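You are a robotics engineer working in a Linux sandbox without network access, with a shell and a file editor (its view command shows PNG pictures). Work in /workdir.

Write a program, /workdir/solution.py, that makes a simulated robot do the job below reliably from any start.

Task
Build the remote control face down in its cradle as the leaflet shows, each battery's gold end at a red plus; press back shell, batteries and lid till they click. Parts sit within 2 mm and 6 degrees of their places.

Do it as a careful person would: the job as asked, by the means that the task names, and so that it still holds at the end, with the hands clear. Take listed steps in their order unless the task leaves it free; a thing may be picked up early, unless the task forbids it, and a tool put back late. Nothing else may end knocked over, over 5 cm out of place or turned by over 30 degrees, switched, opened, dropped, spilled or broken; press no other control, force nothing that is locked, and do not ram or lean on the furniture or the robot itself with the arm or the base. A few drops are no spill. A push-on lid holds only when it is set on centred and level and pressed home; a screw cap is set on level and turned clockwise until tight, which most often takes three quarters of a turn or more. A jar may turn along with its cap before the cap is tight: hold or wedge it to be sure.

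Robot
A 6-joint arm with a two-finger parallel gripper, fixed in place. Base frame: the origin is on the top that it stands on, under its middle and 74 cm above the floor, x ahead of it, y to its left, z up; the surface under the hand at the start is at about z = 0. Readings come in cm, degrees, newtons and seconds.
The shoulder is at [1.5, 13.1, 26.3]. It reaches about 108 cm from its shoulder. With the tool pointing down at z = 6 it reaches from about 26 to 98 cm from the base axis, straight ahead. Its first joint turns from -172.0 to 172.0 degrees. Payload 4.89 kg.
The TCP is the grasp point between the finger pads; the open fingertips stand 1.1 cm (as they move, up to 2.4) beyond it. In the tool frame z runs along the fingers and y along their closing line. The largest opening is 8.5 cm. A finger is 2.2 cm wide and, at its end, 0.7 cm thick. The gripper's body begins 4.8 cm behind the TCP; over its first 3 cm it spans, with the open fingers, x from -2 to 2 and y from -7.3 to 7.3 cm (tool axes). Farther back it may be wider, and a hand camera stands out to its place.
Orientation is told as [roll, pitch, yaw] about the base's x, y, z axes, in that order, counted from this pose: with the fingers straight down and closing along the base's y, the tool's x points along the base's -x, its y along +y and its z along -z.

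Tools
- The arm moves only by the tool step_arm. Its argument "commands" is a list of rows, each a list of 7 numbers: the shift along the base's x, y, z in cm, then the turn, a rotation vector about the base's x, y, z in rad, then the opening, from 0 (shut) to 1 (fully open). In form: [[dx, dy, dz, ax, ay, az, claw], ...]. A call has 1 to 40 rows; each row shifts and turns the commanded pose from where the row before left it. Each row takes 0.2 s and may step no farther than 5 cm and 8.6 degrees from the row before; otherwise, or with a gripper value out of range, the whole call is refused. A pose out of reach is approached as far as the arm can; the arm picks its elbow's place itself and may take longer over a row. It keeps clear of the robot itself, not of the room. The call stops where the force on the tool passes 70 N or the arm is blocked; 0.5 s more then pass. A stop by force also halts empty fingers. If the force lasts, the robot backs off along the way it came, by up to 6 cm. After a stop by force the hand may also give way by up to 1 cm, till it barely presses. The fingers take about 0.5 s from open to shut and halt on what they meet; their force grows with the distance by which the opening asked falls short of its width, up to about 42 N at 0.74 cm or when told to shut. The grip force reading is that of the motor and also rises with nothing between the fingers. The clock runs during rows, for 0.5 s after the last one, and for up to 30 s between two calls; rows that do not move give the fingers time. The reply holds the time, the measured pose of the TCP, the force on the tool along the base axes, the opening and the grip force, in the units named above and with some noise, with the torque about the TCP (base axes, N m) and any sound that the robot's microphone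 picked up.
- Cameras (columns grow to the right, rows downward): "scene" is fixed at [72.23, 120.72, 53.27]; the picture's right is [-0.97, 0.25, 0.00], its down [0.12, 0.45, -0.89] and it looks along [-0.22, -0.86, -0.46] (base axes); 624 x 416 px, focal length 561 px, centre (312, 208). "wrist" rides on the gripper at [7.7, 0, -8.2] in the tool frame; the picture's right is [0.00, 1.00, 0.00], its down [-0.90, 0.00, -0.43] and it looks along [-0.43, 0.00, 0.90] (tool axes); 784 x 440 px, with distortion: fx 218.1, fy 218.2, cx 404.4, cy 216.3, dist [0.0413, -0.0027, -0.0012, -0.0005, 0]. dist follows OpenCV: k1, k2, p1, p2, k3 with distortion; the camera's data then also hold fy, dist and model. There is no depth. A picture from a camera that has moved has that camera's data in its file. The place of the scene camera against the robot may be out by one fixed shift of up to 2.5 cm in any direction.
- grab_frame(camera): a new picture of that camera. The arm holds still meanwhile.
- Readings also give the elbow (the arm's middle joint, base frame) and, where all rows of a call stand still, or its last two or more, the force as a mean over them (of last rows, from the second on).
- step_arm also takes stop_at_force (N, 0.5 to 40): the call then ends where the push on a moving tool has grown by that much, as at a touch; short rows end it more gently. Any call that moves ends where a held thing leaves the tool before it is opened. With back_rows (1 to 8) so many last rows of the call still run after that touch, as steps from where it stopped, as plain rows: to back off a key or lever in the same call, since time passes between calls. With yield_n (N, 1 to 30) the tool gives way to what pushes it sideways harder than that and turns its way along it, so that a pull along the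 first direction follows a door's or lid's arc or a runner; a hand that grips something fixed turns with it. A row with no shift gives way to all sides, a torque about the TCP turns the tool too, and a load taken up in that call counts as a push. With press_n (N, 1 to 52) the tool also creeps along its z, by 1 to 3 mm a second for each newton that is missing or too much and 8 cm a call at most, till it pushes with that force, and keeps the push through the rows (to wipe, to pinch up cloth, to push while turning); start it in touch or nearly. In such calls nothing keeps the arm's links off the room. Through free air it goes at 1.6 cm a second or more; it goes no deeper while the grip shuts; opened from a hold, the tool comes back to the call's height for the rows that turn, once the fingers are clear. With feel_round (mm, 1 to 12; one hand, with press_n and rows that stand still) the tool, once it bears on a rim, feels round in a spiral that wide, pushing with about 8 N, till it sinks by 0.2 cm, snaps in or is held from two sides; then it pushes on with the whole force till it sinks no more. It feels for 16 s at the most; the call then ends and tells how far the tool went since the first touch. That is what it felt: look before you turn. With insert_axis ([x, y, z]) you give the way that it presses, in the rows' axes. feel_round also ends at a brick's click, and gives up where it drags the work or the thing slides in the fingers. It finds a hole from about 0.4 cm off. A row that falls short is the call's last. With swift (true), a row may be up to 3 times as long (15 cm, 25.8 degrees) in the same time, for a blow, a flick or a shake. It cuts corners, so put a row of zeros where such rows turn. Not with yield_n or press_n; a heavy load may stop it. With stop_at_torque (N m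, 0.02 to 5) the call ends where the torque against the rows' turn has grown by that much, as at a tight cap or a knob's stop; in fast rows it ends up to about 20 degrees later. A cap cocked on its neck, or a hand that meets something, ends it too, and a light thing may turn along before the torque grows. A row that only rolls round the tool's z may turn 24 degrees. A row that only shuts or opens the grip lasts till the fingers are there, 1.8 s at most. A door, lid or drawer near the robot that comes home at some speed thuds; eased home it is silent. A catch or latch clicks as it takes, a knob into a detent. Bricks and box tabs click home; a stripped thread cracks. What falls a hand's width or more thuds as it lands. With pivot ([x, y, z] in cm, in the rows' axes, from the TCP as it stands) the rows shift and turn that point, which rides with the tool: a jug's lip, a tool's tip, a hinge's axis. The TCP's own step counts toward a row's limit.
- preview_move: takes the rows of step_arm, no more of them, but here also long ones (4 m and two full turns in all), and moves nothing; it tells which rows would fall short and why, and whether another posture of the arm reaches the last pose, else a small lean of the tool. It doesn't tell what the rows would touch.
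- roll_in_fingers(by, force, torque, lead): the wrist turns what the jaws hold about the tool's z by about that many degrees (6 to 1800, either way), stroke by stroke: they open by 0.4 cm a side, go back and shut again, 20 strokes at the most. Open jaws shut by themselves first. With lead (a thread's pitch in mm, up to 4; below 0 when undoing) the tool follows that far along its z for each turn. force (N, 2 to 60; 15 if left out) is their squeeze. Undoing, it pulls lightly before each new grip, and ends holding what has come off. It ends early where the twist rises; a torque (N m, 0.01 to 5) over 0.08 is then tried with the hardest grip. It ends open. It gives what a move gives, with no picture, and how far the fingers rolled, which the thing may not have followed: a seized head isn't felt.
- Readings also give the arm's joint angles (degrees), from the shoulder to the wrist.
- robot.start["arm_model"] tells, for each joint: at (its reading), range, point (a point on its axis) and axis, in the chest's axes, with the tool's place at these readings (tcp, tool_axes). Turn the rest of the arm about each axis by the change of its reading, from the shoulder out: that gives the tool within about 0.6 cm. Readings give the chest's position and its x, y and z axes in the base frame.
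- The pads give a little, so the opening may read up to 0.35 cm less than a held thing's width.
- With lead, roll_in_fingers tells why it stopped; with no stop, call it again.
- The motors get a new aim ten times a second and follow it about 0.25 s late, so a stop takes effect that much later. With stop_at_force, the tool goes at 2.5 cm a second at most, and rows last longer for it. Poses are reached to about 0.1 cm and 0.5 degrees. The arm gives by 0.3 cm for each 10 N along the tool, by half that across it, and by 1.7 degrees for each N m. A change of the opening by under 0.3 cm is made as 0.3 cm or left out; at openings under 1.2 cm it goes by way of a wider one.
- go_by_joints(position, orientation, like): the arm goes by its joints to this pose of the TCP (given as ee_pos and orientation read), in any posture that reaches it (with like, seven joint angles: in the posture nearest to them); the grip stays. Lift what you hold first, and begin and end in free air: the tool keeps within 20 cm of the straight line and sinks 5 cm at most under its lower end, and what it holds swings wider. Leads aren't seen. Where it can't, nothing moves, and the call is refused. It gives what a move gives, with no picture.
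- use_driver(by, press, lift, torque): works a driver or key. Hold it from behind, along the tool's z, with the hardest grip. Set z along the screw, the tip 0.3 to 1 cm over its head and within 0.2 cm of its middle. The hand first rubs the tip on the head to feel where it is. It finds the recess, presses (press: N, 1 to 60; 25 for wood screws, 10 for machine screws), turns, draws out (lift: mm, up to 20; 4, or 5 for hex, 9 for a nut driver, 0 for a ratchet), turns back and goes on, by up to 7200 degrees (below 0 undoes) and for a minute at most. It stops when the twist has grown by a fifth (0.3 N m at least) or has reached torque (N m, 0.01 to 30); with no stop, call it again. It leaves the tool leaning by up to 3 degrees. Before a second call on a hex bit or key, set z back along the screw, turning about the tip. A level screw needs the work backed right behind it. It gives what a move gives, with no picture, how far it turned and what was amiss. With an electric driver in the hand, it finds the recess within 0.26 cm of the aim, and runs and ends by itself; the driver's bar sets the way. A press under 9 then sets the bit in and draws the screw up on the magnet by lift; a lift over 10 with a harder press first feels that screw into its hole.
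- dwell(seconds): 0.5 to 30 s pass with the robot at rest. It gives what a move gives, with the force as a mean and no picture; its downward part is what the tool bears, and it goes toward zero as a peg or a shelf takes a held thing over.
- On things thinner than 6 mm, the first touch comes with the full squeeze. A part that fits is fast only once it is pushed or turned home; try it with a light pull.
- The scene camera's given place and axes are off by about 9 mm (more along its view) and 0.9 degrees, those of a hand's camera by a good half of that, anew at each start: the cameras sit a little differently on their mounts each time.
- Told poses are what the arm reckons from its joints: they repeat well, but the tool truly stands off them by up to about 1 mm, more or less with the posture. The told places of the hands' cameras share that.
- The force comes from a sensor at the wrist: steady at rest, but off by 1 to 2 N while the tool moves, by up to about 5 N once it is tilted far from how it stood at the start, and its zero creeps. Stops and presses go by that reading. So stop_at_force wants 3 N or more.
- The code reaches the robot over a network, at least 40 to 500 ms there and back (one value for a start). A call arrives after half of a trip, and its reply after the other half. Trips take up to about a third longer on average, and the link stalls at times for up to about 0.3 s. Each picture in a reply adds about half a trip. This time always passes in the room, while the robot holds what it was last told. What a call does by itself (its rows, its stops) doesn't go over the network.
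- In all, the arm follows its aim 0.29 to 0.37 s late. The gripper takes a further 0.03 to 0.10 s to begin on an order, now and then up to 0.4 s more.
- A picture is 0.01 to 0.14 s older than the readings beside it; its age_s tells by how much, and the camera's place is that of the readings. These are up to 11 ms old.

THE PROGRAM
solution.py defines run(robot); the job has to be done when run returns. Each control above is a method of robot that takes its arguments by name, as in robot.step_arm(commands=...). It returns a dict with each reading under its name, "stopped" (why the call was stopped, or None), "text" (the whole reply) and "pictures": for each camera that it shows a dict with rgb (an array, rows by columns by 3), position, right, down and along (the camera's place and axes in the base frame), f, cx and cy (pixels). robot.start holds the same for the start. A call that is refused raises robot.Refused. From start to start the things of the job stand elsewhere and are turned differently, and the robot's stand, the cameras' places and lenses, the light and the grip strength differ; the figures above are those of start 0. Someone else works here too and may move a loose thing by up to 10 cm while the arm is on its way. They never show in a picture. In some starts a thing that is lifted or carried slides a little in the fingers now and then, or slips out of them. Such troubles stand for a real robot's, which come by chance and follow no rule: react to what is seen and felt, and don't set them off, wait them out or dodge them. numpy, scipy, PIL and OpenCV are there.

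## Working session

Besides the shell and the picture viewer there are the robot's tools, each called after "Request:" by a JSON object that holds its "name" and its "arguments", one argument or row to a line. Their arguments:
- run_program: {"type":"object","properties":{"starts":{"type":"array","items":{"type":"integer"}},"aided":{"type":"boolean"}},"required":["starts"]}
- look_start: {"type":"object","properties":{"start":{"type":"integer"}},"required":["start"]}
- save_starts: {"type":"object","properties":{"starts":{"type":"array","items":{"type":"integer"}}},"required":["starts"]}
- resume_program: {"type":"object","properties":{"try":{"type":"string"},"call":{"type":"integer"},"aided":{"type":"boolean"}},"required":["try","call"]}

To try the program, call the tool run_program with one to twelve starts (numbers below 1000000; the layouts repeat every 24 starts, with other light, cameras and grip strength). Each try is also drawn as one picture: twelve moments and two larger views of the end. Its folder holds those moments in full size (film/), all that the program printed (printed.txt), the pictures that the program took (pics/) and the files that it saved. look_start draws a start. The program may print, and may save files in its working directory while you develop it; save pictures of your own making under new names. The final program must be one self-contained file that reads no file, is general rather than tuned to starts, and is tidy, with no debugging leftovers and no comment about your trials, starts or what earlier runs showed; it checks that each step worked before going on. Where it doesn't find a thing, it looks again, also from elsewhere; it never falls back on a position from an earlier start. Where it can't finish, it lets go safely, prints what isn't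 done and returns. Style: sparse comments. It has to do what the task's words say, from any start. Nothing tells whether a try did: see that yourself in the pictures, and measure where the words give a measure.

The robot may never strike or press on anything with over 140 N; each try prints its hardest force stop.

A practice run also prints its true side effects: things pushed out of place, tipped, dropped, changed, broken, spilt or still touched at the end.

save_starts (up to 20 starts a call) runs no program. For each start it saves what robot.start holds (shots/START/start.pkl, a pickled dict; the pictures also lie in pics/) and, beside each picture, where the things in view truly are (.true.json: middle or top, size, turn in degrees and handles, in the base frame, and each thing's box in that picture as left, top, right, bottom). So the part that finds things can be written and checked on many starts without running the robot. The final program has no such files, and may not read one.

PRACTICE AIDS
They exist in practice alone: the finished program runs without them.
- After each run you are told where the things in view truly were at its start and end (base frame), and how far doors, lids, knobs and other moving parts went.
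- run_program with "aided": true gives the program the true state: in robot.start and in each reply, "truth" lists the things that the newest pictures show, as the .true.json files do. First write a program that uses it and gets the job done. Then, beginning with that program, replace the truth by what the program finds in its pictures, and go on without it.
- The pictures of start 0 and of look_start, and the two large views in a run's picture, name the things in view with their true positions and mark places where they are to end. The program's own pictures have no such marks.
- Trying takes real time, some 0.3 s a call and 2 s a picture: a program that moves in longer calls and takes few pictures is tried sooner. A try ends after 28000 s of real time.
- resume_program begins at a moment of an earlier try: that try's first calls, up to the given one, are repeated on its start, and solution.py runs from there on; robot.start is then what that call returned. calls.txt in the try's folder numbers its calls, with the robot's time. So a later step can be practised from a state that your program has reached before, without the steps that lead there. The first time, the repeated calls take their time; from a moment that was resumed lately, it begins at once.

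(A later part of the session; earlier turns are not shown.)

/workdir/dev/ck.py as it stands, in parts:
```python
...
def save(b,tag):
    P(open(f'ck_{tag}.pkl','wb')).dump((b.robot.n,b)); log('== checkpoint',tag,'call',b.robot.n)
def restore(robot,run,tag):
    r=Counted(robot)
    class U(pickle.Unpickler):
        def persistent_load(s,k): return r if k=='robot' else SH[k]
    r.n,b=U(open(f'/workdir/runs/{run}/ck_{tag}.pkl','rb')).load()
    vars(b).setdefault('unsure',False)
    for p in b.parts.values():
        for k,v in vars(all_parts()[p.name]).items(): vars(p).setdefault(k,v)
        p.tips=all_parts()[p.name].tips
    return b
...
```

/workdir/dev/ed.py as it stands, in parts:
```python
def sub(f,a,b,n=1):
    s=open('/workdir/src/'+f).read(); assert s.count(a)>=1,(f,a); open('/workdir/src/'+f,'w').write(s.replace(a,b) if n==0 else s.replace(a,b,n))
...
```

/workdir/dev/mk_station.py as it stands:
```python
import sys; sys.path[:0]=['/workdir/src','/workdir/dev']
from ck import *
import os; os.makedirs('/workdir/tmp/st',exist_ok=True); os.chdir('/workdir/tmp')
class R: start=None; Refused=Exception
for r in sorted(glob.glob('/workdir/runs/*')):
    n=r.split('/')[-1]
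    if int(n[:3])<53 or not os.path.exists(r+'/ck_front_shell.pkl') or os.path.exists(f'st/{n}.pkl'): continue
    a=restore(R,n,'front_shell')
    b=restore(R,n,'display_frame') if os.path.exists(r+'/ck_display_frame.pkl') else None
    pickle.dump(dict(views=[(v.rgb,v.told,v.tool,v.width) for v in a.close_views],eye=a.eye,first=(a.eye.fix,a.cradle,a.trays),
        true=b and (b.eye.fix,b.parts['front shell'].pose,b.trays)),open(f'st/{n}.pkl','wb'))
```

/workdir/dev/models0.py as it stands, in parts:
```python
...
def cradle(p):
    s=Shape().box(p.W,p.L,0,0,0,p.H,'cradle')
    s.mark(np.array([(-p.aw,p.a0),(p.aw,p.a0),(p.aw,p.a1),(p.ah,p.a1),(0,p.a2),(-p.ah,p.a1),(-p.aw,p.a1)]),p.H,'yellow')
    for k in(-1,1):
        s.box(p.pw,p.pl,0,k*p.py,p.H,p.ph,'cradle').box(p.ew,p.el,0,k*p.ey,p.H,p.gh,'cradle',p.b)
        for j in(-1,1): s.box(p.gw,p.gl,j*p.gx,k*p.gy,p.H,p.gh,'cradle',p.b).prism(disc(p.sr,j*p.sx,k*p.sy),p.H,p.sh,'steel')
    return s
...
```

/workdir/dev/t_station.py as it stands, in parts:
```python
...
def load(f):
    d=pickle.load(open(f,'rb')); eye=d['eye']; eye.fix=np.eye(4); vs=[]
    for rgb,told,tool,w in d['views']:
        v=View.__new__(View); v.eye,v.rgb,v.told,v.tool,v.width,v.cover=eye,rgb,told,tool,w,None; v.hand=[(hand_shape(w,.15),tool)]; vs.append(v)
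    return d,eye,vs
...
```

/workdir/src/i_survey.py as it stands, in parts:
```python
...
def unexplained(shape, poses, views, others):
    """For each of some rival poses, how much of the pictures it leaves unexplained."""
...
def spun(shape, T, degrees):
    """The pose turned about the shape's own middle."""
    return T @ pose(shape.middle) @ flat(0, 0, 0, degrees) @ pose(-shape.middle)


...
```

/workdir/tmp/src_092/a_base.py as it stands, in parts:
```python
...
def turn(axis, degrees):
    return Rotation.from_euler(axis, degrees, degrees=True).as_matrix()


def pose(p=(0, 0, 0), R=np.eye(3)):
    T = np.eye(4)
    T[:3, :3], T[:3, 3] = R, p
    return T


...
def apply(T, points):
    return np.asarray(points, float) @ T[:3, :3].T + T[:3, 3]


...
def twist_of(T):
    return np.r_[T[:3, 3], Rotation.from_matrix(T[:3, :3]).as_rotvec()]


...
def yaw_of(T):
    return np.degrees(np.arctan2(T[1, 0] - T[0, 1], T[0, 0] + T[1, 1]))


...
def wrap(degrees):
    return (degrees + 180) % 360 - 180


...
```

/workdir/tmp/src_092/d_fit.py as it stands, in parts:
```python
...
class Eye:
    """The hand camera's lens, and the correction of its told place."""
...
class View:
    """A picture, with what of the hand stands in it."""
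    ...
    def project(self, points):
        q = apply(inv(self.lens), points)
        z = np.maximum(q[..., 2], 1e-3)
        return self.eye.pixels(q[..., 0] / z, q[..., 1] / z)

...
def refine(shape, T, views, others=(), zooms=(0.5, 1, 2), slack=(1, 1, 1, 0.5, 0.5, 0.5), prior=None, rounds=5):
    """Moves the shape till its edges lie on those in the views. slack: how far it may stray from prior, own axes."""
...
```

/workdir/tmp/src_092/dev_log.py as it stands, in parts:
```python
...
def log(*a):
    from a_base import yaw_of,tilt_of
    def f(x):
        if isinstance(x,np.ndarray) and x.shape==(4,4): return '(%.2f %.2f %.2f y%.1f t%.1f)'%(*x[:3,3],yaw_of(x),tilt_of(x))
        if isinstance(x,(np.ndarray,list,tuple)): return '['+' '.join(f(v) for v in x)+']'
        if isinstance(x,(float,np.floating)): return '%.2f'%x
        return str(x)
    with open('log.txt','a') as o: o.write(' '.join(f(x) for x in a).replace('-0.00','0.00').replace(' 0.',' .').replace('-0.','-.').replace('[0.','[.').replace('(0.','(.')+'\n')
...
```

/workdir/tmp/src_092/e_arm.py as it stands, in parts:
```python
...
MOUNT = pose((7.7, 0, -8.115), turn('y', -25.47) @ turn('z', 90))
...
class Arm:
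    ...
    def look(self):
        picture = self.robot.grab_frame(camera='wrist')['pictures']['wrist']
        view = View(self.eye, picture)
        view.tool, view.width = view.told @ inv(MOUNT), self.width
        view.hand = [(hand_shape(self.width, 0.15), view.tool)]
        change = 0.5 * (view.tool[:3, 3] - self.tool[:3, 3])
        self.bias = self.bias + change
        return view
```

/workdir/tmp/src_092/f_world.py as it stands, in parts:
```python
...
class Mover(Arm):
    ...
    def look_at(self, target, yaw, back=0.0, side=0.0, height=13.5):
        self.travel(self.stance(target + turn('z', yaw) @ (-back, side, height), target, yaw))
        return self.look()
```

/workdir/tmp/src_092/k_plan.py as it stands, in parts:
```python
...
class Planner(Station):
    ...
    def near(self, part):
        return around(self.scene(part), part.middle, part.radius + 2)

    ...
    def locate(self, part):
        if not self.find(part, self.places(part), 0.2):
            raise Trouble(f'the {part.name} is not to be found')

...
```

```bash
cd /workdir && export OMP_NUM_THREADS=1 OPENBLAS_NUM_THREADS=1; python3 dev/mk_station.py; python3 - <<'EOF'
import sys; sys.path[:0]=['/workdir/src','/workdir/dev']
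from ck import *
class R: start=None; Refused=Exception
for n in ('093_start207','093_start206','093_start205','087_start183'):
    b=restore(R,n,'front_shell')
    print(n,(twist_of(b.eye.fix)*(1,1,1,57,57,57)).round(2),b.cradle[:3,3].round(2),round(yaw_of(b.cradle),1),[t[:3,3].round(2) for t in b.trays],b.bias, b.eye.f,b.eye.centre,b.eye.dist)
EOF
python3 dev/t_station.py 1 start207 start183 start182; sed -n 1,155p src/e_arm.py; cat dev/P
```

```text
093_start207 [-0.25  0.   -1.79  0.06 -0.81 -0.  ] [62.95 23.45 -0.07] -135.0 [array([51.39, 10.12, -0.24]), array([75.14, 34.79, -0.19])] [ 0.22368298 -0.12270211 -0.59149136] [218.1 218.2] [404.4 216.3] [ 0.0413 -0.0027 -0.0012 -0.0005  0.    ]
093_start206 [ 0.    0.06 -0.11  0.   -0.22 -0.43] [59.24 19.78 -0.08] -134.8 [array([44.62,  9.58, -0.18]), array([71.11, 31.74, -0.27])] [-0.02768427 -0.00921119 -0.00540953] [218.1 218.2] [404.4 216.3] [ 0.0413 -0.0027 -0.0012 -0.0005  0.    ]
093_start205 [ 0.56 -0.06  0.09 -0.7  -0.13 -0.  ] [55.82 16.37 -0.09] -134.9 [array([49.61,  1.16, -0.23]), array([67.75, 26.05, -0.24])] [ 0.05536458 -0.00417539 -0.01430152] [218.1 218.2] [404.4 216.3] [ 0.0413 -0.0027 -0.0012 -0.0005  0.    ]
087_start183 [ 0.38  0.18 -1.33  0.11  0.11 -0.04] [ 6.291e+01  2.347e+01 -1.000e-02] -134.6 [array([51.46, 10.05, -0.19]), array([75.02, 34.92, -0.11])] [ 0.10553405  0.00168656 -0.12662462] [218.1 218.2] [404.4 216.3] [ 0.0413 -0.0027 -0.0012 -0.0005  0.    ]
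ok  087_start182 L14 [-0.  -0.   0.1  0.   0.3 -0.4] [ 0.04 -0.05] 0.6 [-0.14 -0.25 -0.36] [0.29 0.76 0.73] [0.34 0.78 0.76] 4s
ok  087_start183 L15 [-0.   0.1 -0.1  0.2  0.1 -0.5] [ 0.   -0.02] 0.4 [-0.01 -0.19 -0.11] [0.49 0.59 0.56] [0.61 0.79 0.8 ] 4s
ok  093_start207 L15 [0. 0. 0. 0. 0. 0.] [0. 0.] 0.0 [-0.07 -0.24 -0.19] [0.47 0.44 0.54] [0.6 0.8 0.8] 3s
from d_fit import *  # dev


# ---------------------------------------------------------------- the arm

DOWN = np.diag([-1.0, 1.0, -1.0])
MOUNT = pose((7.7, 0, -8.115), turn('y', -25.47) @ turn('z', 90))
FULL, HALF_TIP = 8.5, 1.08


class Trouble(Exception):
    """A step did not work out."""


FAULTS = Trouble, cv2.error, np.linalg.LinAlgError


def tip_of(width):
    """How far the fingertips stand beyond the TCP at an opening."""
    return np.sqrt(5.7 ** 2 - (width / 2 - 0.55) ** 2) - 3.21 - max(0.045 - width / 60, 0)


def tip_height(T, width):
    """The height of the fingertips' lowest corner."""
    return apply(T, [(k * HALF_TIP, 0, tip_of(width)) for k in SIDES])[:, 2].min()


def hand_shape(width, spare=0.0, cache={}):
    """Fingers and linkage in the tool's axes, grown by spare."""
    key = round(width, 2), spare
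    if key not in cache:
        s, tip, inner = Shape(), tip_of(width), max(width / 2 - spare, 0.001)

        def section(k, half, outer, near=inner):
            return rect(2 * (half + spare), outer + spare - near, 0, k * (near + outer + spare) / 2)

        for k in SIDES:
            s.prism(section(k, 1.1, width / 2 + 1.2), tip - 3.8, tip, 'black', top=section(k, 1.1, width / 2 + 0.68))
            s.prism(section(k, 1.9, width / 2 + 3.1), tip - 6.2, tip - 3.8, 'black',
                    top=section(k, 1.2, width / 2 + 1.5))
        cache[key] = s.box(4 + 2 * spare, width + 6.4 + 2 * spare, 0, 0, -9, tip - 6.2, 'black').done()
    return cache[key]


def swing_and_yaw(T):
    """A tool's pose as its lean from straight down (a rotation vector) and its turn about itself."""
    axis = np.cross(-UP, T[:3, 2])
    swing = axis / max(np.linalg.norm(axis), 1e-9) * np.arccos(np.clip(-T[2, 2], -1, 1))
    return swing, yaw_of(Rotation.from_rotvec(-swing).as_matrix() @ T[:3, :3] @ DOWN)


def downward(x, y, z, yaw, lean=0.0):
    """The tool pointing down; lean raises the camera's side."""
    return pose((x, y, z), turn('z', yaw) @ DOWN @ turn('y', lean))


def backed(T, by):
    return T @ pose((0, 0, -by))


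def raised(T, by):
    return pose(UP * by) @ T


class Arm:
    def __init__(self, robot):
        self.robot, self.reply = robot, robot.start
        model = robot.start['arm_model']
        point, axis = np.array(model['point']), np.array(model['axis'])
        plain = point - np.outer(point @ axis[1], axis[1])
        self.shoulder = point[0] + robot.start['chest position']
        self.side = (point[6] - point[0]) @ axis[1]
        self.links = np.linalg.norm(plain[3] - plain[1]), np.linalg.norm(plain[4] - plain[3])
        self.wrist = np.linalg.norm(plain[6, :2] - plain[5, :2]), point[5, 2] - model['tcp'][2]
        self.bias, self.clicked = np.zeros(3), False
        self.aim, self.opening = self.tool, self.width
        self.eye = Eye(robot.start['pictures']['wrist'])

    @property
    def tool(self):
        return pose(self.reply['ee_pos'] + self.bias, turn('xyz', self.reply['orientation']) @ DOWN)

    @property
    def width(self):
        return self.reply['width']

    def posture(self, T):
        """For a pose: the last joint's angle, the wrist's points, and by how much it lies within reach."""
        centre = T[:3, 3] - self.wrist[1] * T[:3, 2]
        x, y, _ = centre - self.shoulder
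        first = np.arctan2(y, x) - np.arcsin(self.side / max(np.hypot(x, y), abs(self.side)))
        left = np.array([-np.sin(first), np.cos(first), 0])
        inward = unit(np.cross(left, T[:3, 2]))
        bend = centre + self.wrist[0] * inward
        end = bend - self.side * left
        last = np.degrees(np.arctan2(-inward @ T[:3, 1], inward @ T[:3, 0]))
        arm = end - self.shoulder
        above = max(arm[2], 0)
        within = min(np.hypot(x, y) - 24, (171 - abs(last)) / 5,
                     np.linalg.norm((*arm[:2], above)) - 15.3 - 2.5 * (T[:3, 2] @ left) ** 2 - 0.17 * above,
                     sum(self.links) - 0.8 - np.linalg.norm(arm))
        return last, np.array([centre, bend, end, end - 2.5 * left]), within

    def line(self, A, B, pace=4.5):
        """Poses from A to B, over which the last joint turns evenly."""
        swings, lasts = [swing_and_yaw(T)[0] for T in (A, B)], [self.posture(T)[0] for T in (A, B)]

        def at(t):
            T = pose(A[:3, 3] + t * (B - A)[:3, 3], Rotation.from_rotvec(np.dot((1 - t, t), swings)).as_matrix() @ DOWN)
            return T @ flat(0, 0, 0, np.dot((1 - t, t), lasts) - self.posture(T)[0])

        n = int(max(np.linalg.norm((B - A)[:3, 3]) / pace, np.ptp(lasts) / 20)) + 1
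        for _ in range(3):
            poses = [at(t) for t in np.arange(1, n) / n] + [B]
            step = max(gap(P, Q)[1] for P, Q in zip([A] + poses, poses))
            if step < 8.4:
                break
            n = min(int(n * step / 8) + 1, n + 60)
        return poses

    def through(self, *stops, pace=4.5):
        return [T for A, B in zip(stops, stops[1:]) for T in self.line(A, B, pace)]

    def rows(self, poses):
        return [[float(v) for v in (*(B[:3, 3] - A[:3, 3]), *Rotation.from_matrix(B[:3, :3] @ A[:3, :3].T).as_rotvec(),
                                    np.clip(self.opening / FULL, 0, 1))]
                for A, B in zip([self.aim] + poses, poses)]

    def follow(self, poses, rest=1, **options):
        """Runs through the poses; tells whether the tool arrived unhindered."""
        rows = self.rows(poses + poses[-1:] * rest)
        for i in range(0, len(rows), 40):
            try:
                self.reply = self.robot.step_arm(commands=rows[i:i + 40], **options)
            except self.robot.Refused as refusal:
                raise Trouble(f'a move was refused ({refusal})') from refusal
            self.clicked |= any(sound in str(self.reply.get('heard')) for sound in ('snap', 'click'))
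            if 'heard' in self.reply: log('heard', self.reply['heard'])  # dev
            self.aim = poses[min(i + 39, len(poses) - 1)]
            short = 'short' in self.reply['text'] or gap(self.aim, self.tool)[0] > 2.5
            if self.reply['stopped'] or short:
                self.aim = self.tool
                return False
        if rest and np.linalg.norm(self.reply['ft_force']) < 4:
            self.aim = nudged(self.aim, 0.5 * twist_of(inv(self.aim) @ self.tool))
        return True

    def move(self, *goals, pace=4.5, **options):
        return self.follow(self.through(self.aim, *goals, pace=pace), **options)

    def grip(self, opening):
        self.opening = opening
        self.follow([self.aim] * 3, rest=0)
        return self.width

#!/usr/bin/env python3
"""P run:snap ... -> tmp/s.png (raw+overlay), run may be a start number of the last batch that has it"""
import sys,glob,cv2,numpy as np
ims=[]; W,H=(520,260)
for a in sys.argv[1:]:
    r,ns=a.split(':'); run=sorted(glob.glob(f'/workdir/runs/*{r}'))[-1]
    for n in ns.split(','):
        im=cv2.imread(f'{run}/snap{int(n):03d}.jpg'); im=np.clip(255*(1.15*im/255.)**.75,0,255).astype(np.uint8)
        k=min(W/im.shape[1],H/im.shape[0]); im=cv2.resize(im,None,fx=k,fy=k,interpolation=cv2.INTER_AREA if k<1 else cv2.INTER_CUBIC)[:H,:W]
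        o=np.zeros((H,W,3),np.uint8); o[:im.shape[0],:im.shape[1]]=im; cv2.putText(o,r[-3:]+':'+n,(4,16),0,.55,(0,255,255),1,cv2.LINE_AA); ims.append(o)
n=min(3,len(ims))
while len(ims)%n: ims.append(ims[0]*0)
cv2.imwrite('/workdir/tmp/s.png',np.vstack([np.hstack(ims[i:i+n]) for i in range(0,len(ims),n)]))
```

```bash
cd /workdir; ls runs/093_start207 | head -30; ls runs/093_start207/pics | head; head -c 900 runs/093_start207/calls.txt; cat runs/093_start207/pics/$(ls runs/093_start207/pics | grep json | head -1)
```

```text
calls.txt
ck_front_shell.pkl
film
film.png
log.txt
pics
pin001.pkl
pin002.pkl
pin003.pkl
pin004.pkl
pin005.pkl
pin006.pkl
pin007.pkl
pin008.pkl
pin009.pkl
pin010.pkl
pin011.pkl
pin012.pkl
pin013.pkl
pin014.pkl
pin015.pkl
pin016.pkl
pin017.pkl
pin018.pkl
pin019.pkl
pin020.pkl
pin021.pkl
pin022.pkl
pin023.pkl
pin026.pkl
000_scene.json
000_scene.png
000_wrist.json
000_wrist.png
004_wrist.json
004_wrist.png
006_wrist.json
006_wrist.png
009_wrist.json
009_wrist.png
1 1.6 s step_arm
2 5.2 s step_arm
3 5.5 s grab_frame
4 9.7 s step_arm
5 10.1 s grab_frame
6 15.0 s step_arm
7 15.4 s grab_frame
8 20.0 s step_arm
9 20.4 s grab_frame
10 23.1 s step_arm
11 23.4 s grab_frame
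12 30.4 s step_arm
13 30.8 s grab_frame
14 33.5 s step_arm
15 33.8 s grab_frame
16 40.8 s step_arm
17 41.2 s grab_frame
18 44.1 s step_arm
19 44.5 s grab_frame
20 47.5 s step_arm
21 47.8 s grab_frame
22 51.0 s step_arm
23 51.3 s grab_frame
24 54.3 s step_arm
25 54.6 s grab_frame
26 57.6 s step_arm
27 57.9 s grab_frame
28 91.7 s step_arm
29 92.0 s grab_frame
30 95.2 s step_arm
31 95.6 s grab_frame
32 98.0 s step_arm
33 98.4 s grab_frame
34 110.5 s step_arm
35 110.9 s grab_frame
36 113.5 s step_arm
37 113.8 s grab_frame
38 115.5 s step_arm
39 115.9 s grab_frame
40 118.3 s step_arm
41 118.7 s grab_frame
42 121.0 s step_arm
43 122.3 s step_arm
44 123.7 s step_arm
45 125.7 s step_arm
46 132{"position": [84.96, 113.39, 46.44], "right": [-0.9281, 0.3723, 0.0], "down": [0.1662, 0.4142, -0.8949], "along": [-0.3332, -0.8305, -0.4463], "f": 475.4, "cx": 312.0, "cy": 208.0, "age_s": 0.103}
```

Request:
{"name": "save_starts", "arguments": {
  "starts": [207,183,182,206]
}}

```text
shots/207: start.pkl, pics/000_scene.true.json, pics/000_wrist.true.json
shots/183: start.pkl, pics/000_scene.true.json, pics/000_wrist.true.json
shots/182: start.pkl, pics/000_scene.true.json, pics/000_wrist.true.json
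shots/206: start.pkl, pics/000_scene.true.json, pics/000_wrist.true.json
```

```bash
cd /workdir && export OMP_NUM_THREADS=1; python3 - <<'EOF'
import sys; sys.path[:0]=['/workdir/src','/workdir/dev']
from ck import *
for f in sorted(glob.glob('shots/*/start.pkl'),key=lambda f:int(f.split('/')[1])):
    s=pickle.load(open(f,'rb')); p=s['pictures']['wrist']
    T=pose(s['ee_pos'],turn('xyz',s['orientation'])@DOWN); v=View(None,p)
    M=inv(T)@v.told
    m=s['arm_model']
    print(f.split('/')[1],M[:3,3].round(2),(twist_of(inv(MOUNT)@M)*(1,1,1,57,57,57)).round(2),np.round(np.array(m['tcp'])+s['chest position']-s['ee_pos'],2),round(p['f'],1))
EOF
```

```text
0 [ 7.63  0.02 -8.12] [ 0.02  0.07  0.03 -0.03 -0.    0.06] [ 0.01 -0.02  0.02] 218.1
1 [ 7.72 -0.   -8.11] [-0.   -0.02 -0.   -0.04 -0.03 -0.02] [0.01 0.   0.03] 218.1
2 [ 7.65  0.02 -8.12] [ 0.02  0.05  0.02  0.02 -0.09  0.07] [-0.02  0.01  0.03] 218.1
3 [ 7.6   0.   -8.11] [-0.    0.09  0.05  0.02  0.   -0.03] [0.02 0.01 0.  ] 218.1
4 [ 7.72 -0.02 -8.12] [-0.02 -0.02 -0.01  0.08 -0.01 -0.08] [0.01 0.01 0.  ] 218.1
5 [ 7.72 -0.04 -8.1 ] [-0.04 -0.02  0.    0.    0.11  0.02] [-0.01  0.01  0.01] 218.1
6 [ 7.63  0.02 -8.1 ] [ 0.02  0.06  0.04 -0.01  0.03 -0.04] [-0.02  0.03 -0.01] 218.1
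7 [ 7.66  0.05 -8.13] [ 0.05  0.05  0.    0.04 -0.    0.01] [-0.01  0.01  0.  ] 218.1
8 [ 7.66  0.05 -8.13] [ 0.05  0.04  0.   -0.03  0.04  0.05] [0.   0.03 0.  ] 218.1
9 [ 7.75 -0.02 -8.12] [-0.02 -0.04 -0.03  0.01 -0.05  0.03] [ 0.01  0.01 -0.01] 218.1
10 [ 7.64 -0.06 -8.12] [-0.06  0.06  0.02  0.    0.08 -0.01] [ 0.   -0.03  0.01] 218.1
11 [ 7.72 -0.03 -8.13] [-0.03 -0.01 -0.02 -0.06 -0.03  0.05] [-0.01  0.03  0.05] 218.1
12 [ 7.74 -0.05 -8.12] [-0.05 -0.03 -0.02 -0.04 -0.03  0.03] [-0.01 -0.02  0.01] 218.1
13 [ 7.68  0.01 -8.11] [ 0.01  0.02  0.01  0.03 -0.07  0.03] [ 0.02 -0.01  0.  ] 218.1
14 [ 7.68  0.01 -8.11] [ 0.01  0.02  0.01 -0.03  0.02  0.07] [0.   0.01 0.  ] 218.1
15 [ 7.63  0.02 -8.11] [ 0.02  0.06  0.03 -0.08  0.03  0.  ] [-0.02 -0.02  0.03] 218.1
16 [ 7.7   0.05 -8.11] [ 0.05 -0.    0.   -0.12  0.02  0.07] [ 0.  0. -0.] 218.1
17 [ 7.67  0.03 -8.12] [0.03 0.03 0.01 0.02 0.03 0.05] [0.01 0.   0.01] 218.1
18 [ 7.68  0.04 -8.13] [ 0.04  0.02 -0.   -0.05  0.09 -0.03] [0.01 0.   0.01] 218.1
19 [ 7.72  0.   -8.1 ] [ 0.   -0.02  0.   -0.1   0.   -0.04] [ 0.    0.01 -0.02] 218.1
20 [ 7.71  0.01 -8.13] [ 0.01 -0.   -0.02 -0.07  0.05  0.07] [0.   0.   0.03] 218.1
21 [ 7.67  0.04 -8.06] [ 0.04  0.    0.06 -0.01 -0.01 -0.03] [ 0.01  0.   -0.01] 218.1
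22 [ 7.72 -0.05 -8.13] [-0.05 -0.01 -0.02  0.07  0.05  0.02] [-0.01 -0.02  0.02] 218.1
23 [ 7.66  0.   -8.11] [-0.    0.03  0.02 -0.02  0.02 -0.05] [-0.02  0.03  0.01] 218.1
24 [ 7.65  0.01 -8.1 ] [ 0.01  0.04  0.04  0.07  0.05 -0.01] [-0.02  0.   -0.01] 218.1
48 [ 7.64 -0.01 -8.12] [-0.01  0.06  0.02  0.02  0.02  0.02] [-0.01  0.    0.02] 218.1
72 [ 7.67  0.02 -8.1 ] [ 0.02  0.02  0.03 -0.05 -0.03  0.03] [0.   0.   0.01] 218.1
96 [ 7.73 -0.06 -8.13] [-0.06 -0.02 -0.03 -0.02  0.02 -0.02] [-0.01  0.01  0.02] 218.1
120 [ 7.67 -0.02 -8.1 ] [-0.02  0.02  0.03 -0.03  0.05 -0.05] [-0.01  0.02 -0.01] 218.1
144 [ 7.76  0.01 -8.11] [ 0.01 -0.06 -0.02 -0.02 -0.04 -0.02] [0.   0.01 0.01] 218.1
168 [ 7.64  0.01 -8.12] [ 0.01  0.06  0.02 -0.02 -0.05  0.08] [ 0.01 -0.01  0.03] 218.1
182 [ 7.64  0.04 -8.15] [ 0.04  0.07 -0.01  0.   -0.05 -0.11] [-0.01  0.    0.01] 218.1
183 [ 7.6   0.03 -7.96] [ 0.03  0.02  0.18 -0.04  0.13 -0.05] [-0.03  0.01 -0.01] 218.1
192 [ 7.71 -0.04 -8.11] [-0.04 -0.01  0.   -0.   -0.15 -0.04] [-0.03  0.03  0.03] 218.1
206 [ 7.7  -0.03 -8.1 ] [-0.03 -0.01  0.01  0.04  0.13 -0.01] [-0.01  0.01  0.  ] 218.1
207 [ 7.41  0.02 -7.54] [ 0.02  0.01  0.64 -0.1   0.13 -0.02] [-0.02  0.01  0.01] 218.1
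216 [ 7.71  0.05 -8.14] [ 0.05  0.   -0.03  0.05 -0.01 -0.04] [0.01 0.01 0.01] 218.1
240 [ 7.75 -0.02 -8.1 ] [-0.02 -0.05 -0.01  0.03  0.12  0.06] [0.   0.01 0.01] 218.1
```

```bash
cd /workdir && grep -n "MOUNT" src/*.py && cat > tmp/e.py <<'EOF'
from ed import *
sub('e_arm.py',"""        self.eye = Eye(robot.start['pictures']['wrist'])
""","""        picture = robot.start['pictures']['wrist']
        self.eye = Eye(picture)
        # The camera may be told to sit farther along its view than usual.
        ahead = (apply(inv(self.tool), np.array(picture['position'])) - MOUNT[:3, 3])[2] / MOUNT[2, 2]
        self.mount = MOUNT @ pose((0, 0, ahead * (abs(ahead) > 0.05)))
""")
sub('e_arm.py',"view.told @ inv(MOUNT)","view.told @ inv(self.mount)")
EOF
PYTHONPATH=dev python3 tmp/e.py; sed -i "s/    vars(b).setdefault('unsure',False)/    vars(b).setdefault('unsure',False); vars(b).setdefault('mount',MOUNT)/; s/log('== checkpoint',tag,'call',b.robot.n)/log('== checkpoint',tag,'call',b.robot.n,b.bias)/" dev/ck.py; export OMP_NUM_THREADS=1; python3 - <<'EOF'
import sys; sys.path[:0]=['/workdir/src','/workdir/dev']
from ck import *
for S in (207,183,21,206):
    class R: start=pickle.load(open(f'shots/{S}/start.pkl','rb')); Refused=Exception
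    print(S,Arm(R).mount[:3,3])
class R: start=None; Refused=Exception
for r in sorted(glob.glob('runs/0[6-9]*')):
    if os.path.exists(r+'/ck_front_shell.pkl'):
        b=restore(R,r[5:],'front_shell')
        if abs(b.bias[2])>.04 or b.eye.fix[2,3]<-.9 or b.eye.fix[2,3]>1: print(r,b.bias.round(2),b.eye.fix[:3,3].round(2))
EOF
```

```text
src/e_arm.py:7:MOUNT = pose((7.7, 0, -8.115), turn('y', -25.47) @ turn('z', 90))
src/e_arm.py:159:        view.tool, view.width = view.told @ inv(MOUNT), self.width
src/f_world.py:126:                    T[:3, 3] = at - T[:3, :3] @ MOUNT[:3, 3]
src/f_world.py:127:                    x, _, z = apply(inv(T @ MOUNT), target)
207 [ 7.42610854  0.         -7.54      ]
183 [ 7.62616839  0.         -7.96      ]
21 [ 7.67380169  0.         -8.06      ]
206 [ 7.7    0.    -8.115]
runs/069_start129 [-0.   -0.01 -0.13] [ 0.21 -0.29 -0.62]
runs/079_start162 [ 0.06 -0.02  0.01] [ 0.25  0.5  -1.06]
runs/087_start176 [ 0.03  0.04 -0.01] [-0.22 -0.09  1.06]
runs/087_start183 [ 0.11  0.   -0.13] [ 0.38  0.18 -1.33]
runs/087_start184 [ 0.05 -0.01 -0.  ] [-0.36 -0.56  1.  ]
runs/087_start185 [-0.03 -0.01 -0.02] [0.24 0.05 1.07]
runs/092_start189 [ 0.01 -0.05 -0.03] [ 0.17 -0.04  1.08]
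runs/092_start190 [-0.02  0.04 -0.02] [ 0.09 -0.24 -1.04]
runs/092_start196 [ 0.06 -0.01  0.  ] [-0.43  0.33  1.1 ]
runs/092_start197 [-0.02  0.03  0.  ] [ 0.27 -0.2   1.03]
runs/093_start188 [-0.03 -0.01  0.01] [-0.14  0.46  1.81]
runs/093_start197 [-0.02  0.03  0.01] [ 0.27 -0.23  1.15]
runs/093_start207 [ 0.22 -0.12 -0.59] [-0.25  0.   -1.79]
```

```bash
cd /workdir && dev/L 093_start205 | cut -c1-200 | sed -n '/checkpoint infrared/,/checkpoint back/p'; grep AUDIT runs/093_start205/log.txt runs/093_start204/log.txt | cut -c1-420; cat dev/A; grep -n "def outward" -A22 src/*.py; grep -n "WINDOW" src/c_parts.py
```

```text
== checkpoint infrared_window call 334
inspect infrared window .72 (42.39 .06 .83 y-78.6 t0.6) # 21
outward (42.39 .06 .82 y-78.4 t0.8) .03
take infrared window .81 (42.36 .05 .83 y-78.6 t0.0) .04 .22
at grip [.02 .05 .02] None
gripped .81 .78 36.90 [.10 -.70 .30]
hold .06 [.00 .00 -1.36] [-.14 .03 .00] .81 37.30 # 22
!SLID .04 [.00 -8.56 .03] [.01 .00 -.42] # 23
!TROUBLE the infrared window has turned in the fingers
inspect infrared window .74 (42.30 .21 .81 y-78.7 t0.6) # 24
outward (42.34 .21 .80 y101.0 t2.1) .01
take infrared window .73 (42.32 .18 .80 y100.4 t0.0) .04 1.06
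at grip [.06 .04 -.02] None
gripped .81 .78 18.50 [-.30 -.70 .50]
hold .07 [.00 .00 1.84] [.03 .02 .00] .81 17.80 # 25
put (.00 -.02 .06 y0.1 t0.0) [.00 -1.10 .90]
sighted .63 (.00 .01 .00 y-.1 t0.0) # 26
touch .01
== checkpoint circuit_board call 418
inspect circuit board .85 (55.32 2.90 1.55 y-135.4 t0.1) # 27
take circuit board .72 (55.33 2.90 1.54 y-135.3 t0.0) .01 .03
at grip [.03 .08 -.04] None
gripped 1.20 1.18 22.50 [-.10 -.80 .80]
hold .40 [.00 .00 .21] [-.01 .02 .00] 1.20 22.40 # 28
put (-.02 .03 .12 y0.3 t0.4) [-.50 -.80 .80]
sighted .73 (-.05 .02 .00 y-.4 t0.0) # 29
sighted .65 (.00 .04 .00 y0.1 t0.0) # 30
== checkpoint back_shell call 464
runs/093_start205/log.txt:AUDIT frame -.1 0 z2.0 y0 t0 | display -.1 0 z2.1 y0 t0 | rocker 0 0 z1.8 y-180 t0 | key 0 0 z1.8 y-180 t0 | mat 0 0 z1.8 y0 t0 | window -.1 0 z2.4 y-180 t2 | board -.1 0 z2.7 y0 t0 | shell 0 0 z3.0 y0 t0 | lid 0 0 z3.9 y0 t0 | bat -.8 -.1 z3.1 y-180 | bat .7 .1 z3.1 y0
runs/093_start204/log.txt:AUDIT frame 0 .1 z2.0 y0 t0 | display .1 0 z2.1 y0 t0 | rocker .1 0 z1.8 y0 t0 | key .1 0 z1.8 y-180 t0 | mat 0 0 z1.8 y0 t0 | window .1 0 z2.4 y0 t0 | board 0 0 z2.7 y0 t0 | shell 0 0 z3.0 y0 t0 | lid .1 0 z3.9 y1 t0 | bat -.6 -.1 z3.1 y-180 | bat .8 .2 z3.1 y0
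#!/usr/bin/env python3
"""A [run] : parts that the AUDIT line shows out of place"""
import sys,glob,os,re
runs=sorted(glob.glob('/workdir/runs/*')); n=sys.argv[1] if len(sys.argv)>1 else os.path.basename(runs[-1])[:3]
Z=dict(frame=2.0,display=2.1,rocker=1.8,key=1.8,mat=1.8,window=2.4,board=2.7,shell=3.0,lid=3.9,bat=3.1)
for r in sorted(glob.glob(f'/workdir/runs/{n}_*')):
    L=[l for l in open(r+'/log.txt') if l.startswith('AUDIT')]
    if not L: print(r[-9:],'no audit'); continue
    bad=[]; items=L[-1][6:].strip().split(' | ')
    for it in items:
        w=it.split(); x,y,z,a=float(w[1]),float(w[2]),float(w[3][1:]),float(w[4][1:]); t=float(w[5][1:]) if len(w)>5 else 0
        if w[0]=='bat': ok=abs(abs(x)-.7)<.15 and abs(y)<.25
        else: ok=max(abs(x),abs(y))<.15 and (abs(a)<3 or w[0] in('frame','rocker','key') and abs(a)>177)
        if not ok or abs(z-Z[w[0]])>.05 or t>1: bad.append(it)
    if bad or len(items)!=11: print(r.split('start')[-1],len(items),bad)
src/i_survey.py:128:def outward(T, views, others):
src/i_survey.py-129-    """The window's tabs sit nearer to its outer face: its pose with that face the right way round, and how clearly."""
src/i_survey.py-130-    poses = [refine(WINDOW, spun(WINDOW, T, a), views, others, (2, 3)) for a in (0, 180)]
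src/i_survey.py-131-    rests = unexplained(WINDOW, poses, views, others)
src/i_survey.py-132-    return poses[rests.argmin()], rests.max() / rests.min() - 1
91:WINDOW = Shape().box(2.19, 0.78, 0, 0, 0, 1.15, 'ruby').box(2.88, 0.21, 0, 0.05, 0.01, 0.54, 'ruby').done()
```

```bash
cd /workdir && python3 - <<'EOF'
import glob,re
rows=[]
for r in sorted(glob.glob('runs/0[5-9]*')):
    try: L=open(r+'/log.txt').read().split('\n')
    except: continue
    o=[l.split()[-1] for l in L if l.startswith('outward')]
    a=[l for l in L if l.startswith('AUDIT')]
    if o and a:
        w=[x for x in a[-1].split(' | ') if x.startswith('window')]
        if w: rows.append((float(o[-1]),r[5:],o,w[0]))
rows.sort()
print(len(rows))
for r in rows[:22]: print(*r)
print([r for r in rows[22:] if 'y0' not in r[3] and 'y1 ' not in r[3] and 'y-1 ' not in r[3]])
import numpy as np; print(np.percentile([r[0] for r in rows],[10,25,50,75,90]))
EOF
ls dev; ls runs/093_start205/*.pkl | wc -l; cat dev/dev_log.py
```

```text
93
0.01 092_start195 ['.01'] window -.1 -.1 z2.4 y0 t0
0.01 093_start205 ['.03', '.01'] window -.1 0 z2.4 y-180 t2
0.02 073_start145 ['.02'] window 0 0 z2.4 y0 t0
0.02 087_start177 ['.02'] window 0 -.1 z2.4 y1 t0
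0.02 087_start185 ['.02'] window -.1 0 z2.4 y0 t0
0.03 053_start78 ['.03'] window 0 -.1 z2.4 y0 t0
0.03 053_start81 ['.03'] window 0 -.1 z2.4 y0 t0
0.03 053_start85 ['.03'] window .1 0 z2.4 y0 t0
0.03 053_start89 ['.03'] window 0 -.1 z2.6 y0 t1
0.03 060_start107 ['.03'] window 0 -.1 z2.4 y0 t0
0.03 073_start156 ['.03', '.03'] window .1 0 z2.4 y0 t0
0.03 079_start161 ['.03'] window 0 .1 z2.4 y0 t0
0.03 079_start163 ['.03'] window 0 -.1 z2.6 y0 t1
0.03 079_start165 ['.03'] window 0 0 z2.4 y0 t0
0.03 092_start189 ['.03'] window .1 0 z2.4 y0 t0
0.03 093_start202 ['.03'] window 0 .1 z2.4 y0 t0
0.03 093_start206 ['.03'] window -.1 0 z2.4 y0 t0
0.04 053_start82 ['.04'] window -.1 0 z2.4 y0 t0
0.04 053_start86 ['.04'] window 0 .1 z2.4 y0 t0
0.04 069_start128 ['.04'] window -.1 0 z2.4 y0 t0
0.04 069_start133 ['.04'] window 0 -.1 z2.4 y0 t0
0.04 069_start137 ['.04'] window 0 -.1 z2.4 y0 t0
[(0.08, '053_start94', ['.08'], 'window .4 6.1 z0.4 y-14 t90')]
[0.03  0.04  0.06  0.08  0.098]
A
L
P
R
S
T
__pycache__
ba.py
ba2.py
basic.py
build.py
ck.py
collect.py
data.py
ed.py
fing.py
mapit.py
meas.py
mk_station.py
models0.py
peek.py
pfit.py
probe.py
snaps.py
snapx.py
t_cal.py
t_fp.py
t_fr.py
t_ir.py
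t_leaf.py
t_map.py
t_moved.py
t_pin.py
t_plan.py
t_sight.py
t_spots.py
t_station.py
view.py
29cat: dev/dev_log.py: No such file or directory
```

```bash
cd /workdir && cat dev/R; cat src/dev_log.py; sed -n 100,260p src/i_survey.py
```

```text
#!/bin/bash
# R : stub for whole runs;  R run 'name' 'last' : stub for resume_program
if [ -z "$1" ]; then body="whole(robot)"; else body="onward(robot,'$1','$2','${3:-battery lid}')"; grep "checkpoint ${2// /_} " /workdir/runs/$1/log.txt; fi
printf "import sys; sys.path[:0]=['/workdir/src','/workdir/dev']\nfrom ck import *\ndef run(robot):\n    $body\n" > /workdir/solution.py
import numpy as np, cv2, os
COUNT=[0]
def log(*a):
    from a_base import yaw_of,tilt_of
    def f(x):
        if isinstance(x,np.ndarray) and x.shape==(4,4): return '(%.2f %.2f %.2f y%.1f t%.1f)'%(*x[:3,3],yaw_of(x),tilt_of(x))
        if isinstance(x,(np.ndarray,list,tuple)): return '['+' '.join(f(v) for v in x)+']'
        if isinstance(x,(float,np.floating)): return '%.2f'%x
        return str(x)
    with open('log.txt','a') as o: o.write(' '.join(f(x) for x in a).replace('-0.00','0.00').replace(' 0.',' .').replace('-0.','-.').replace('[0.','[.').replace('(0.','(.')+'\n')
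def snap(view,bodies,tag=''):
    from d_fit import Patch,apply
    pts=apply(bodies[0][1],bodies[0][0].corners); r=np.linalg.norm(np.ptp(pts,axis=0))
    z=float(np.clip(16/r,1.2,4)); pt=Patch(view,pts,z,50); t,_=pt.draw(bodies)
    im,_=view.sample(*view.eye.pixels(pt.x,pt.y)); im=np.clip(im[:,:,::-1],0,255).astype(np.uint8)
    e=np.zeros(t.shape,bool); e[:-1,:-1]=(t[1:,:-1]!=t[:-1,:-1])|(t[:-1,1:]!=t[:-1,:-1])
    o=im.copy(); o[e]=(.5*o[e]+.5*np.array([255,0,255])).astype(np.uint8)
    COUNT[0]+=1; cv2.imwrite('snap%03d.jpg'%COUNT[0],np.hstack([im,o]),[1,92]); log('  snap',COUNT[0])
HOOK=[]
def checkpoint(b,tag):
    for h in HOOK: h(b,str(tag).replace(' ','_'))
DEBUG=[]
BUILDER=[]

def pin_down(part, spot, views, known, reach=1.5):
    """Score and exact pose of a part that lies near a spot, from close views."""
    shape, small = part.shape, part.radius < 3.1
    found = [T for _, T in search(shape, part.turns(part.tips), spot, views, reach, np.clip(36 / part.radius, 4, 12),
                                  np.arange(-0.9, 1.3, 0.3), known)]
    level = next(T for T in found if tilt_of(T) < 1)
    rough = [level, spun(shape, level, 90)] if small else [level]
    for T in found:
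        if len(rough) < (6 if small else 3) and all(gap(spun(shape, T, a), Q)[1] > (28 if small else 10) for Q in rough
                                                    for a in ((0, 180) if part.twofold else (0,))):
            rough.append(T)
    others = around(known, apply(level, shape.middle), part.radius + 2)
    zooms = (0.3, 0.6, 1) if part.radius > 5 else (0.6, 1.2, 2)
    poses = [refine(shape, T, views, others, zooms) for T in rough]
    relief = Relief([b for b in others if b[0] in (CRADLE, *TRAYS)], apply(level, shape.middle))
    if shape is BATTERY:  # its glinting end can tilt a free fit
        resting = raised(level, -relief.clearance(apply(level, shape.points()), 0))
        poses.append(refine(shape, resting, views, others, zooms, LEVEL))
    sunk = [np.percentile(relief.under(q, 0) - q[:, 2], 90) for q in (apply(T, shape.points()) for T in poses)]
    scores = np.array([likeness(shape, T, views, known) - 0.07 * (tilt_of(T) > 150) for T in poses])
    scores -= np.clip(np.array(sunk) - 0.3, 0, 0.3)
    rests = unexplained(shape, poses, views, others)
    best = np.argmax(scores - 3 * rests / rests.min())
    part.rivals = list(zip(scores, rests, poses))  # dev
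    return scores[best], poses[best]


def outward(T, views, others):
    """The window's tabs sit nearer to its outer face: its pose with that face the right way round, and how clearly."""
    poses = [refine(WINDOW, spun(WINDOW, T, a), views, others, (2, 3)) for a in (0, 180)]
    rests = unexplained(WINDOW, poses, views, others)
    return poses[rests.argmin()], rests.max() / rests.min() - 1
```

```bash
cd /workdir && cat >> dev/ck.py <<'EOF'

def irviews(robot,run):
    b=restore(robot,run,'infrared_window'); part=b.parts['infrared window']; b.locate(part); out={}
    b.opening=2.0
    for end in (0,180):
        P=spun(WINDOW,part.pose,end); yaw=yaw_of(P); mid=part.middle
        for k,(back,h) in enumerate(((7.7,13.5),(4.7,13.5),(11,12),(1,12.5),(5,9),(9,7),(3,10))):
            try: out[end,k]=b.look_at(mid,yaw,back,0,h)
            except Trouble as t: log(end,k,t)
    tr=b.robot.last['infrared window'][-1][1]
    pickle.dump((part.pose,out,part.views,b.near(part),tr),open('ir.pkl','wb'))
EOF
cat > solution.py <<'EOF'
import sys; sys.path[:0]=['/workdir/src','/workdir/dev']
from ck import *
def run(robot):
    irviews(robot,'093_start205')
EOF
grep "checkpoint infrared" runs/093_start205/log.txt runs/092_start195/log.txt runs/087_start185/log.txt runs/087_start177/log.txt
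```

```text
runs/093_start205/log.txt:== checkpoint infrared_window call 334
runs/092_start195/log.txt:== checkpoint infrared_window call 460
runs/087_start185/log.txt:== checkpoint infrared_window call 297
runs/087_start177/log.txt:== checkpoint infrared_window call 328
```

Request:
{"name": "resume_program", "arguments": {
  "try": "093_start205",
  "call": 334,
  "aided": true
}}

```text
start 205: the program ran to its end; ended at 652 s after 34 calls; force stops 0; side effects: none; picture: runs/095_start205/film.png
truly, at the start (base frame, cm): front shell middle [60.0, 25.2, 2.1], turned 39.0 degrees; display frame middle [75.2, 25.5, 1.7], turned -140.0 degrees; display middle [70.1, 30.9, 1.7], turned -135.0 degrees; key mat middle [38.9, 25.4, 0.4], turned 171.0 degrees; temperature rocker middle [79.8, 22.6, 0.7], turned 135.0 degrees; power key middle [61.8, 41.3, 0.4], turned 31.0 degrees; infrared window middle [42.4, 0.0, 1.4], turned -79.0 degrees; circuit board middle [55.3, 2.8, 2.1], turned -135.0 degrees; back shell middle [75.9, 46.0, 0.8], turned 10.0 degrees; black battery middle [34.1, 15.8, 0.5], turned 141.0 degrees; black battery middle [44.7, -15.3, 0.5], turned -75.0 degrees; battery lid middle [50.4, -6.5, 1.7], turned -133.0 degrees; parts board middle [49.6, 1.1, 0.8], turned -133.0 degrees; parts board middle [67.7, 25.9, 0.8], turned -137.0 degrees; remote control leaflet middle [73.1, -7.5, 13.3], turned -134.0 degrees; clogged filter middle [29.3, -8.8, 0.8], turned -45.0 degrees
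truly, at the end (base frame, cm): front shell middle [55.8, 16.3, 2.2], turned -135.0 degrees; display frame middle [59.4, 12.8, 2.0], turned -136.0 degrees; display middle [59.4, 12.8, 2.1], turned -136.0 degrees; key mat middle [55.8, 16.3, 1.8], turned -135.0 degrees; temperature rocker middle [57.8, 16.9, 1.8], turned 44.0 degrees; power key middle [56.0, 13.7, 1.8], turned 46.0 degrees; infrared window middle [42.4, 0.0, 1.4], turned -79.0 degrees; circuit board middle [55.3, 2.8, 2.1], turned -135.0 degrees; back shell middle [75.9, 46.0, 0.8], turned 10.0 degrees; black battery middle [34.1, 15.8, 0.5], turned 141.0 degrees; black battery middle [44.7, -15.3, 0.5], turned -75.0 degrees; battery lid middle [50.4, -6.5, 1.7], turned -133.0 degrees; parts board middle [49.6, 1.1, 0.8], turned -133.0 degrees; clogged filter middle [29.3, -8.8, 0.8], turned -45.0 degrees; black thumb nut middle [19.4, -16.6, 5.0], turned -135.0 degrees; parts board middle [67.7, 25.9, 0.8], turned -137.0 degrees
```

```bash
cd /workdir && sed -i "s/093_start205/092_start195/" solution.py
```

```text
(no output)
```

Request:
{"name": "resume_program", "arguments": {
  "try": "092_start195",
  "call": 460,
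  "aided": true
}}

```text
start 195: the program ran to its end; ended at 941 s after 34 calls; force stops 0; side effects: none; picture: runs/096_start195/film.png
truly, at the start (base frame, cm): front shell middle [83.5, 38.6, 2.0], turned -136.0 degrees; display frame middle [79.5, 33.0, 1.7], turned -136.0 degrees; display middle [74.0, 38.1, 1.7], turned -131.0 degrees; key mat middle [51.2, 37.8, 0.4], turned -136.0 degrees; temperature rocker middle [59.3, 46.6, 0.4], turned 153.0 degrees; power key middle [78.7, 21.4, 0.4], turned 42.0 degrees; infrared window middle [44.1, 27.5, 0.6], turned 62.0 degrees; circuit board middle [52.3, 5.9, 2.1], turned -132.0 degrees; back shell middle [90.0, 44.2, 0.8], turned -44.0 degrees; black battery middle [31.0, 17.3, 0.5], turned 98.0 degrees; black battery middle [38.4, 0.9, 1.4], turned -118.0 degrees; battery lid middle [47.9, -3.7, 1.7], turned -130.0 degrees
truly, at the end (base frame, cm): front shell middle [59.4, 19.8, 2.2], turned -135.0 degrees; display middle [62.9, 16.3, 2.1], turned -135.0 degrees; key mat middle [59.3, 19.8, 1.8], turned -135.0 degrees; infrared window middle [44.1, 27.5, 0.6], turned 62.0 degrees; circuit board middle [52.3, 5.9, 2.1], turned -132.0 degrees; back shell middle [90.2, 44.5, 0.8], turned -44.0 degrees; black battery middle [31.0, 17.3, 0.5], turned 98.0 degrees; black battery middle [38.4, 0.9, 1.4], turned -118.0 degrees; battery lid middle [47.9, -3.7, 1.7], turned -130.0 degrees; parts board middle [46.7, 3.8, 0.8], turned -130.0 degrees; clogged filter middle [32.8, -5.2, 0.8], turned -45.0 degrees; parts board middle [71.5, 31.9, 0.8], turned -135.0 degrees; black thumb nut middle [22.9, -13.0, 5.0], turned -135.0 degrees; remote control leaflet middle [80.9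, 1.3, 13.3], turned -126.0 degrees
```

```bash
cd /workdir && sed -i "s/092_start195/087_start185/" solution.py
```

```text
(no output)
```

Request:
{"name": "resume_program", "arguments": {
  "try": "087_start185",
  "call": 297,
  "aided": true
}}

```text
start 185: the program ran to its end; ended at 600 s after 44 calls; force stops 0; side effects: none; picture: runs/097_start185/film.png
truly, at the start (base frame, cm): front shell middle [80.9, 57.8, 0.6], turned 114.0 degrees; display frame middle [78.9, 38.3, 1.7], turned -134.0 degrees; display middle [73.3, 43.3, 1.7], turned -129.0 degrees; key mat middle [43.0, 36.3, 0.4], turned 17.0 degrees; temperature rocker middle [57.0, 46.0, 0.4], turned 68.0 degrees; power key middle [72.9, 34.3, 1.2], turned 137.0 degrees; infrared window middle [69.4, 21.1, 0.6], turned 98.0 degrees; circuit board middle [51.5, 13.3, 2.1], turned -128.0 degrees; back shell middle [85.8, 47.3, 0.8], turned -119.0 degrees; black battery middle [41.8, 26.5, 0.5], turned 157.0 degrees; black battery middle [34.4, 33.1, 0.5], turned -101.0 degrees; battery lid middle [47.7, 3.5, 1.7], turned -126.0 degrees; parts board middle [46.0, 10.9, 0.8], turned -126.0 degrees; clogged filter middle [32.8, 1.8, 0.8], turned -45.0 degrees; remote control leaflet middle [75.2, 7.7, 13.3], turned -135.0 degrees; parts board middle [71.4, 38.1, 0.8], turned -131.0 degrees
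truly, at the end (base frame, cm): front shell middle [59.3, 27.0, 2.2], turned -135.0 degrees; display frame middle [62.8, 23.4, 2.0], turned -135.0 degrees; display middle [62.8, 23.4, 2.1], turned -135.0 degrees; key mat middle [59.3, 27.0, 1.8], turned -135.0 degrees; power key middle [59.4, 24.3, 1.8], turned 45.0 degrees; infrared window middle [69.4, 21.1, 0.6], turned 98.0 degrees; circuit board middle [51.5, 13.3, 2.1], turned -128.0 degrees; back shell middle [85.8, 47.3, 0.8], turned -119.0 degrees; black battery middle [41.8, 26.5, 0.5], turned 157.0 degrees; black battery middle [34.4, 33.1, 0.5], turned -101.0 degrees; battery lid middle [47.7, 3.5, 1.7], turned -126.0 degrees; remote control leaflet middle [75.2, 7.7, 13.3], turned -135.0 degrees; parts board middle [46.0, 10.9, 0.8], turned -126.0 degrees; parts board middle [71.4, 38.1, 0.8], turned -131.0 degrees; clogged filter middle [32.8, 1.8, 0.8], turned -45.0 degrees
```

```bash
cd /workdir && cat > dev/t_ir2.py <<'EOF'
import sys; sys.path[:0]=['/workdir/src','/workdir/dev']
from ck import *
ims=[]
for f in sorted(glob.glob('/workdir/runs/*/ir.pkl')):
    P,out,pv,near,tr=pickle.load(open(f,'rb'))
    if abs(wrap(yaw_of(P)-tr['yaw']))>90: P=spun(WINDOW,P,180)
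    def ev(vs):
        poses=[refine(WINDOW,spun(WINDOW,P,a),vs,near,(2,3)) for a in (0,180)]
        r=unexplained(WINDOW,poses,vs,near); return round(100*np.log(r[1]/r[0]),1)
    def ev1(v):
        poses=[refine(WINDOW,spun(WINDOW,P,a),[v],near,(2,3),(.1,.1,.03,.02,.02,.1)) for a in (0,180)]
        r=unexplained(WINDOW,poses,[v],near); return round(100*np.log(r[1]/r[0]),1)
    print(f[-20:],'pv',ev(pv))
    for e in (0,180):
        print('  ',e,[float(ev1(out[e,k])) if (e,k) in out else None for k in range(7)],'sets',[float(ev([out[e,k] for k in ks if (e,k) in out]+pv)) for ks in ((0,1,2),(3,4,5,6))])
    row=[]
    for k in range(7):
        v=out.get((0,k)) or pv[0]; u,w=v.project(apply(P,WINDOW.middle)); u,w=int(u),int(w)
        row.append(cv2.resize(np.pad(v.rgb,((60,60),(60,60),(0,0)))[w+10:w+110,u+20:u+100,::-1],None,fx=2.4,fy=2.4,interpolation=cv2.INTER_CUBIC))
    ims.append(np.hstack(row))
cv2.imwrite('/workdir/tmp/s.png',np.vstack(ims))
EOF
OMP_NUM_THREADS=1 python3 dev/t_ir2.py
```

```text
/095_start205/ir.pkl pv 0.2
   0 [-3.0, -6.6, -0.6, 3.7, -0.5, 0.7, -1.0] sets [2.3, 4.9]
   180 [8.3, 0.5, 7.8, 2.7, 8.9, 0.4, 3.6] sets [4.2, 5.0]
/096_start195/ir.pkl pv 6.6
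   0 [2.0, 5.8, 1.4, 0.6, 14.8, 9.4, 5.3] sets [4.1, 5.8]
   180 [1.5, 7.9, 6.8, -0.5, 15.8, 8.5, 4.7] sets [5.8, 6.0]
/097_start185/ir.pkl pv 7.1
   0 [12.0, 0.3, 6.2, -3.1, -5.1, 6.5, 13.8] sets [6.1, 8.5]
   180 [-1.2, 6.6, -6.7, 6.0, 0.0, -2.9, 5.2] sets [3.2, 4.9]
```

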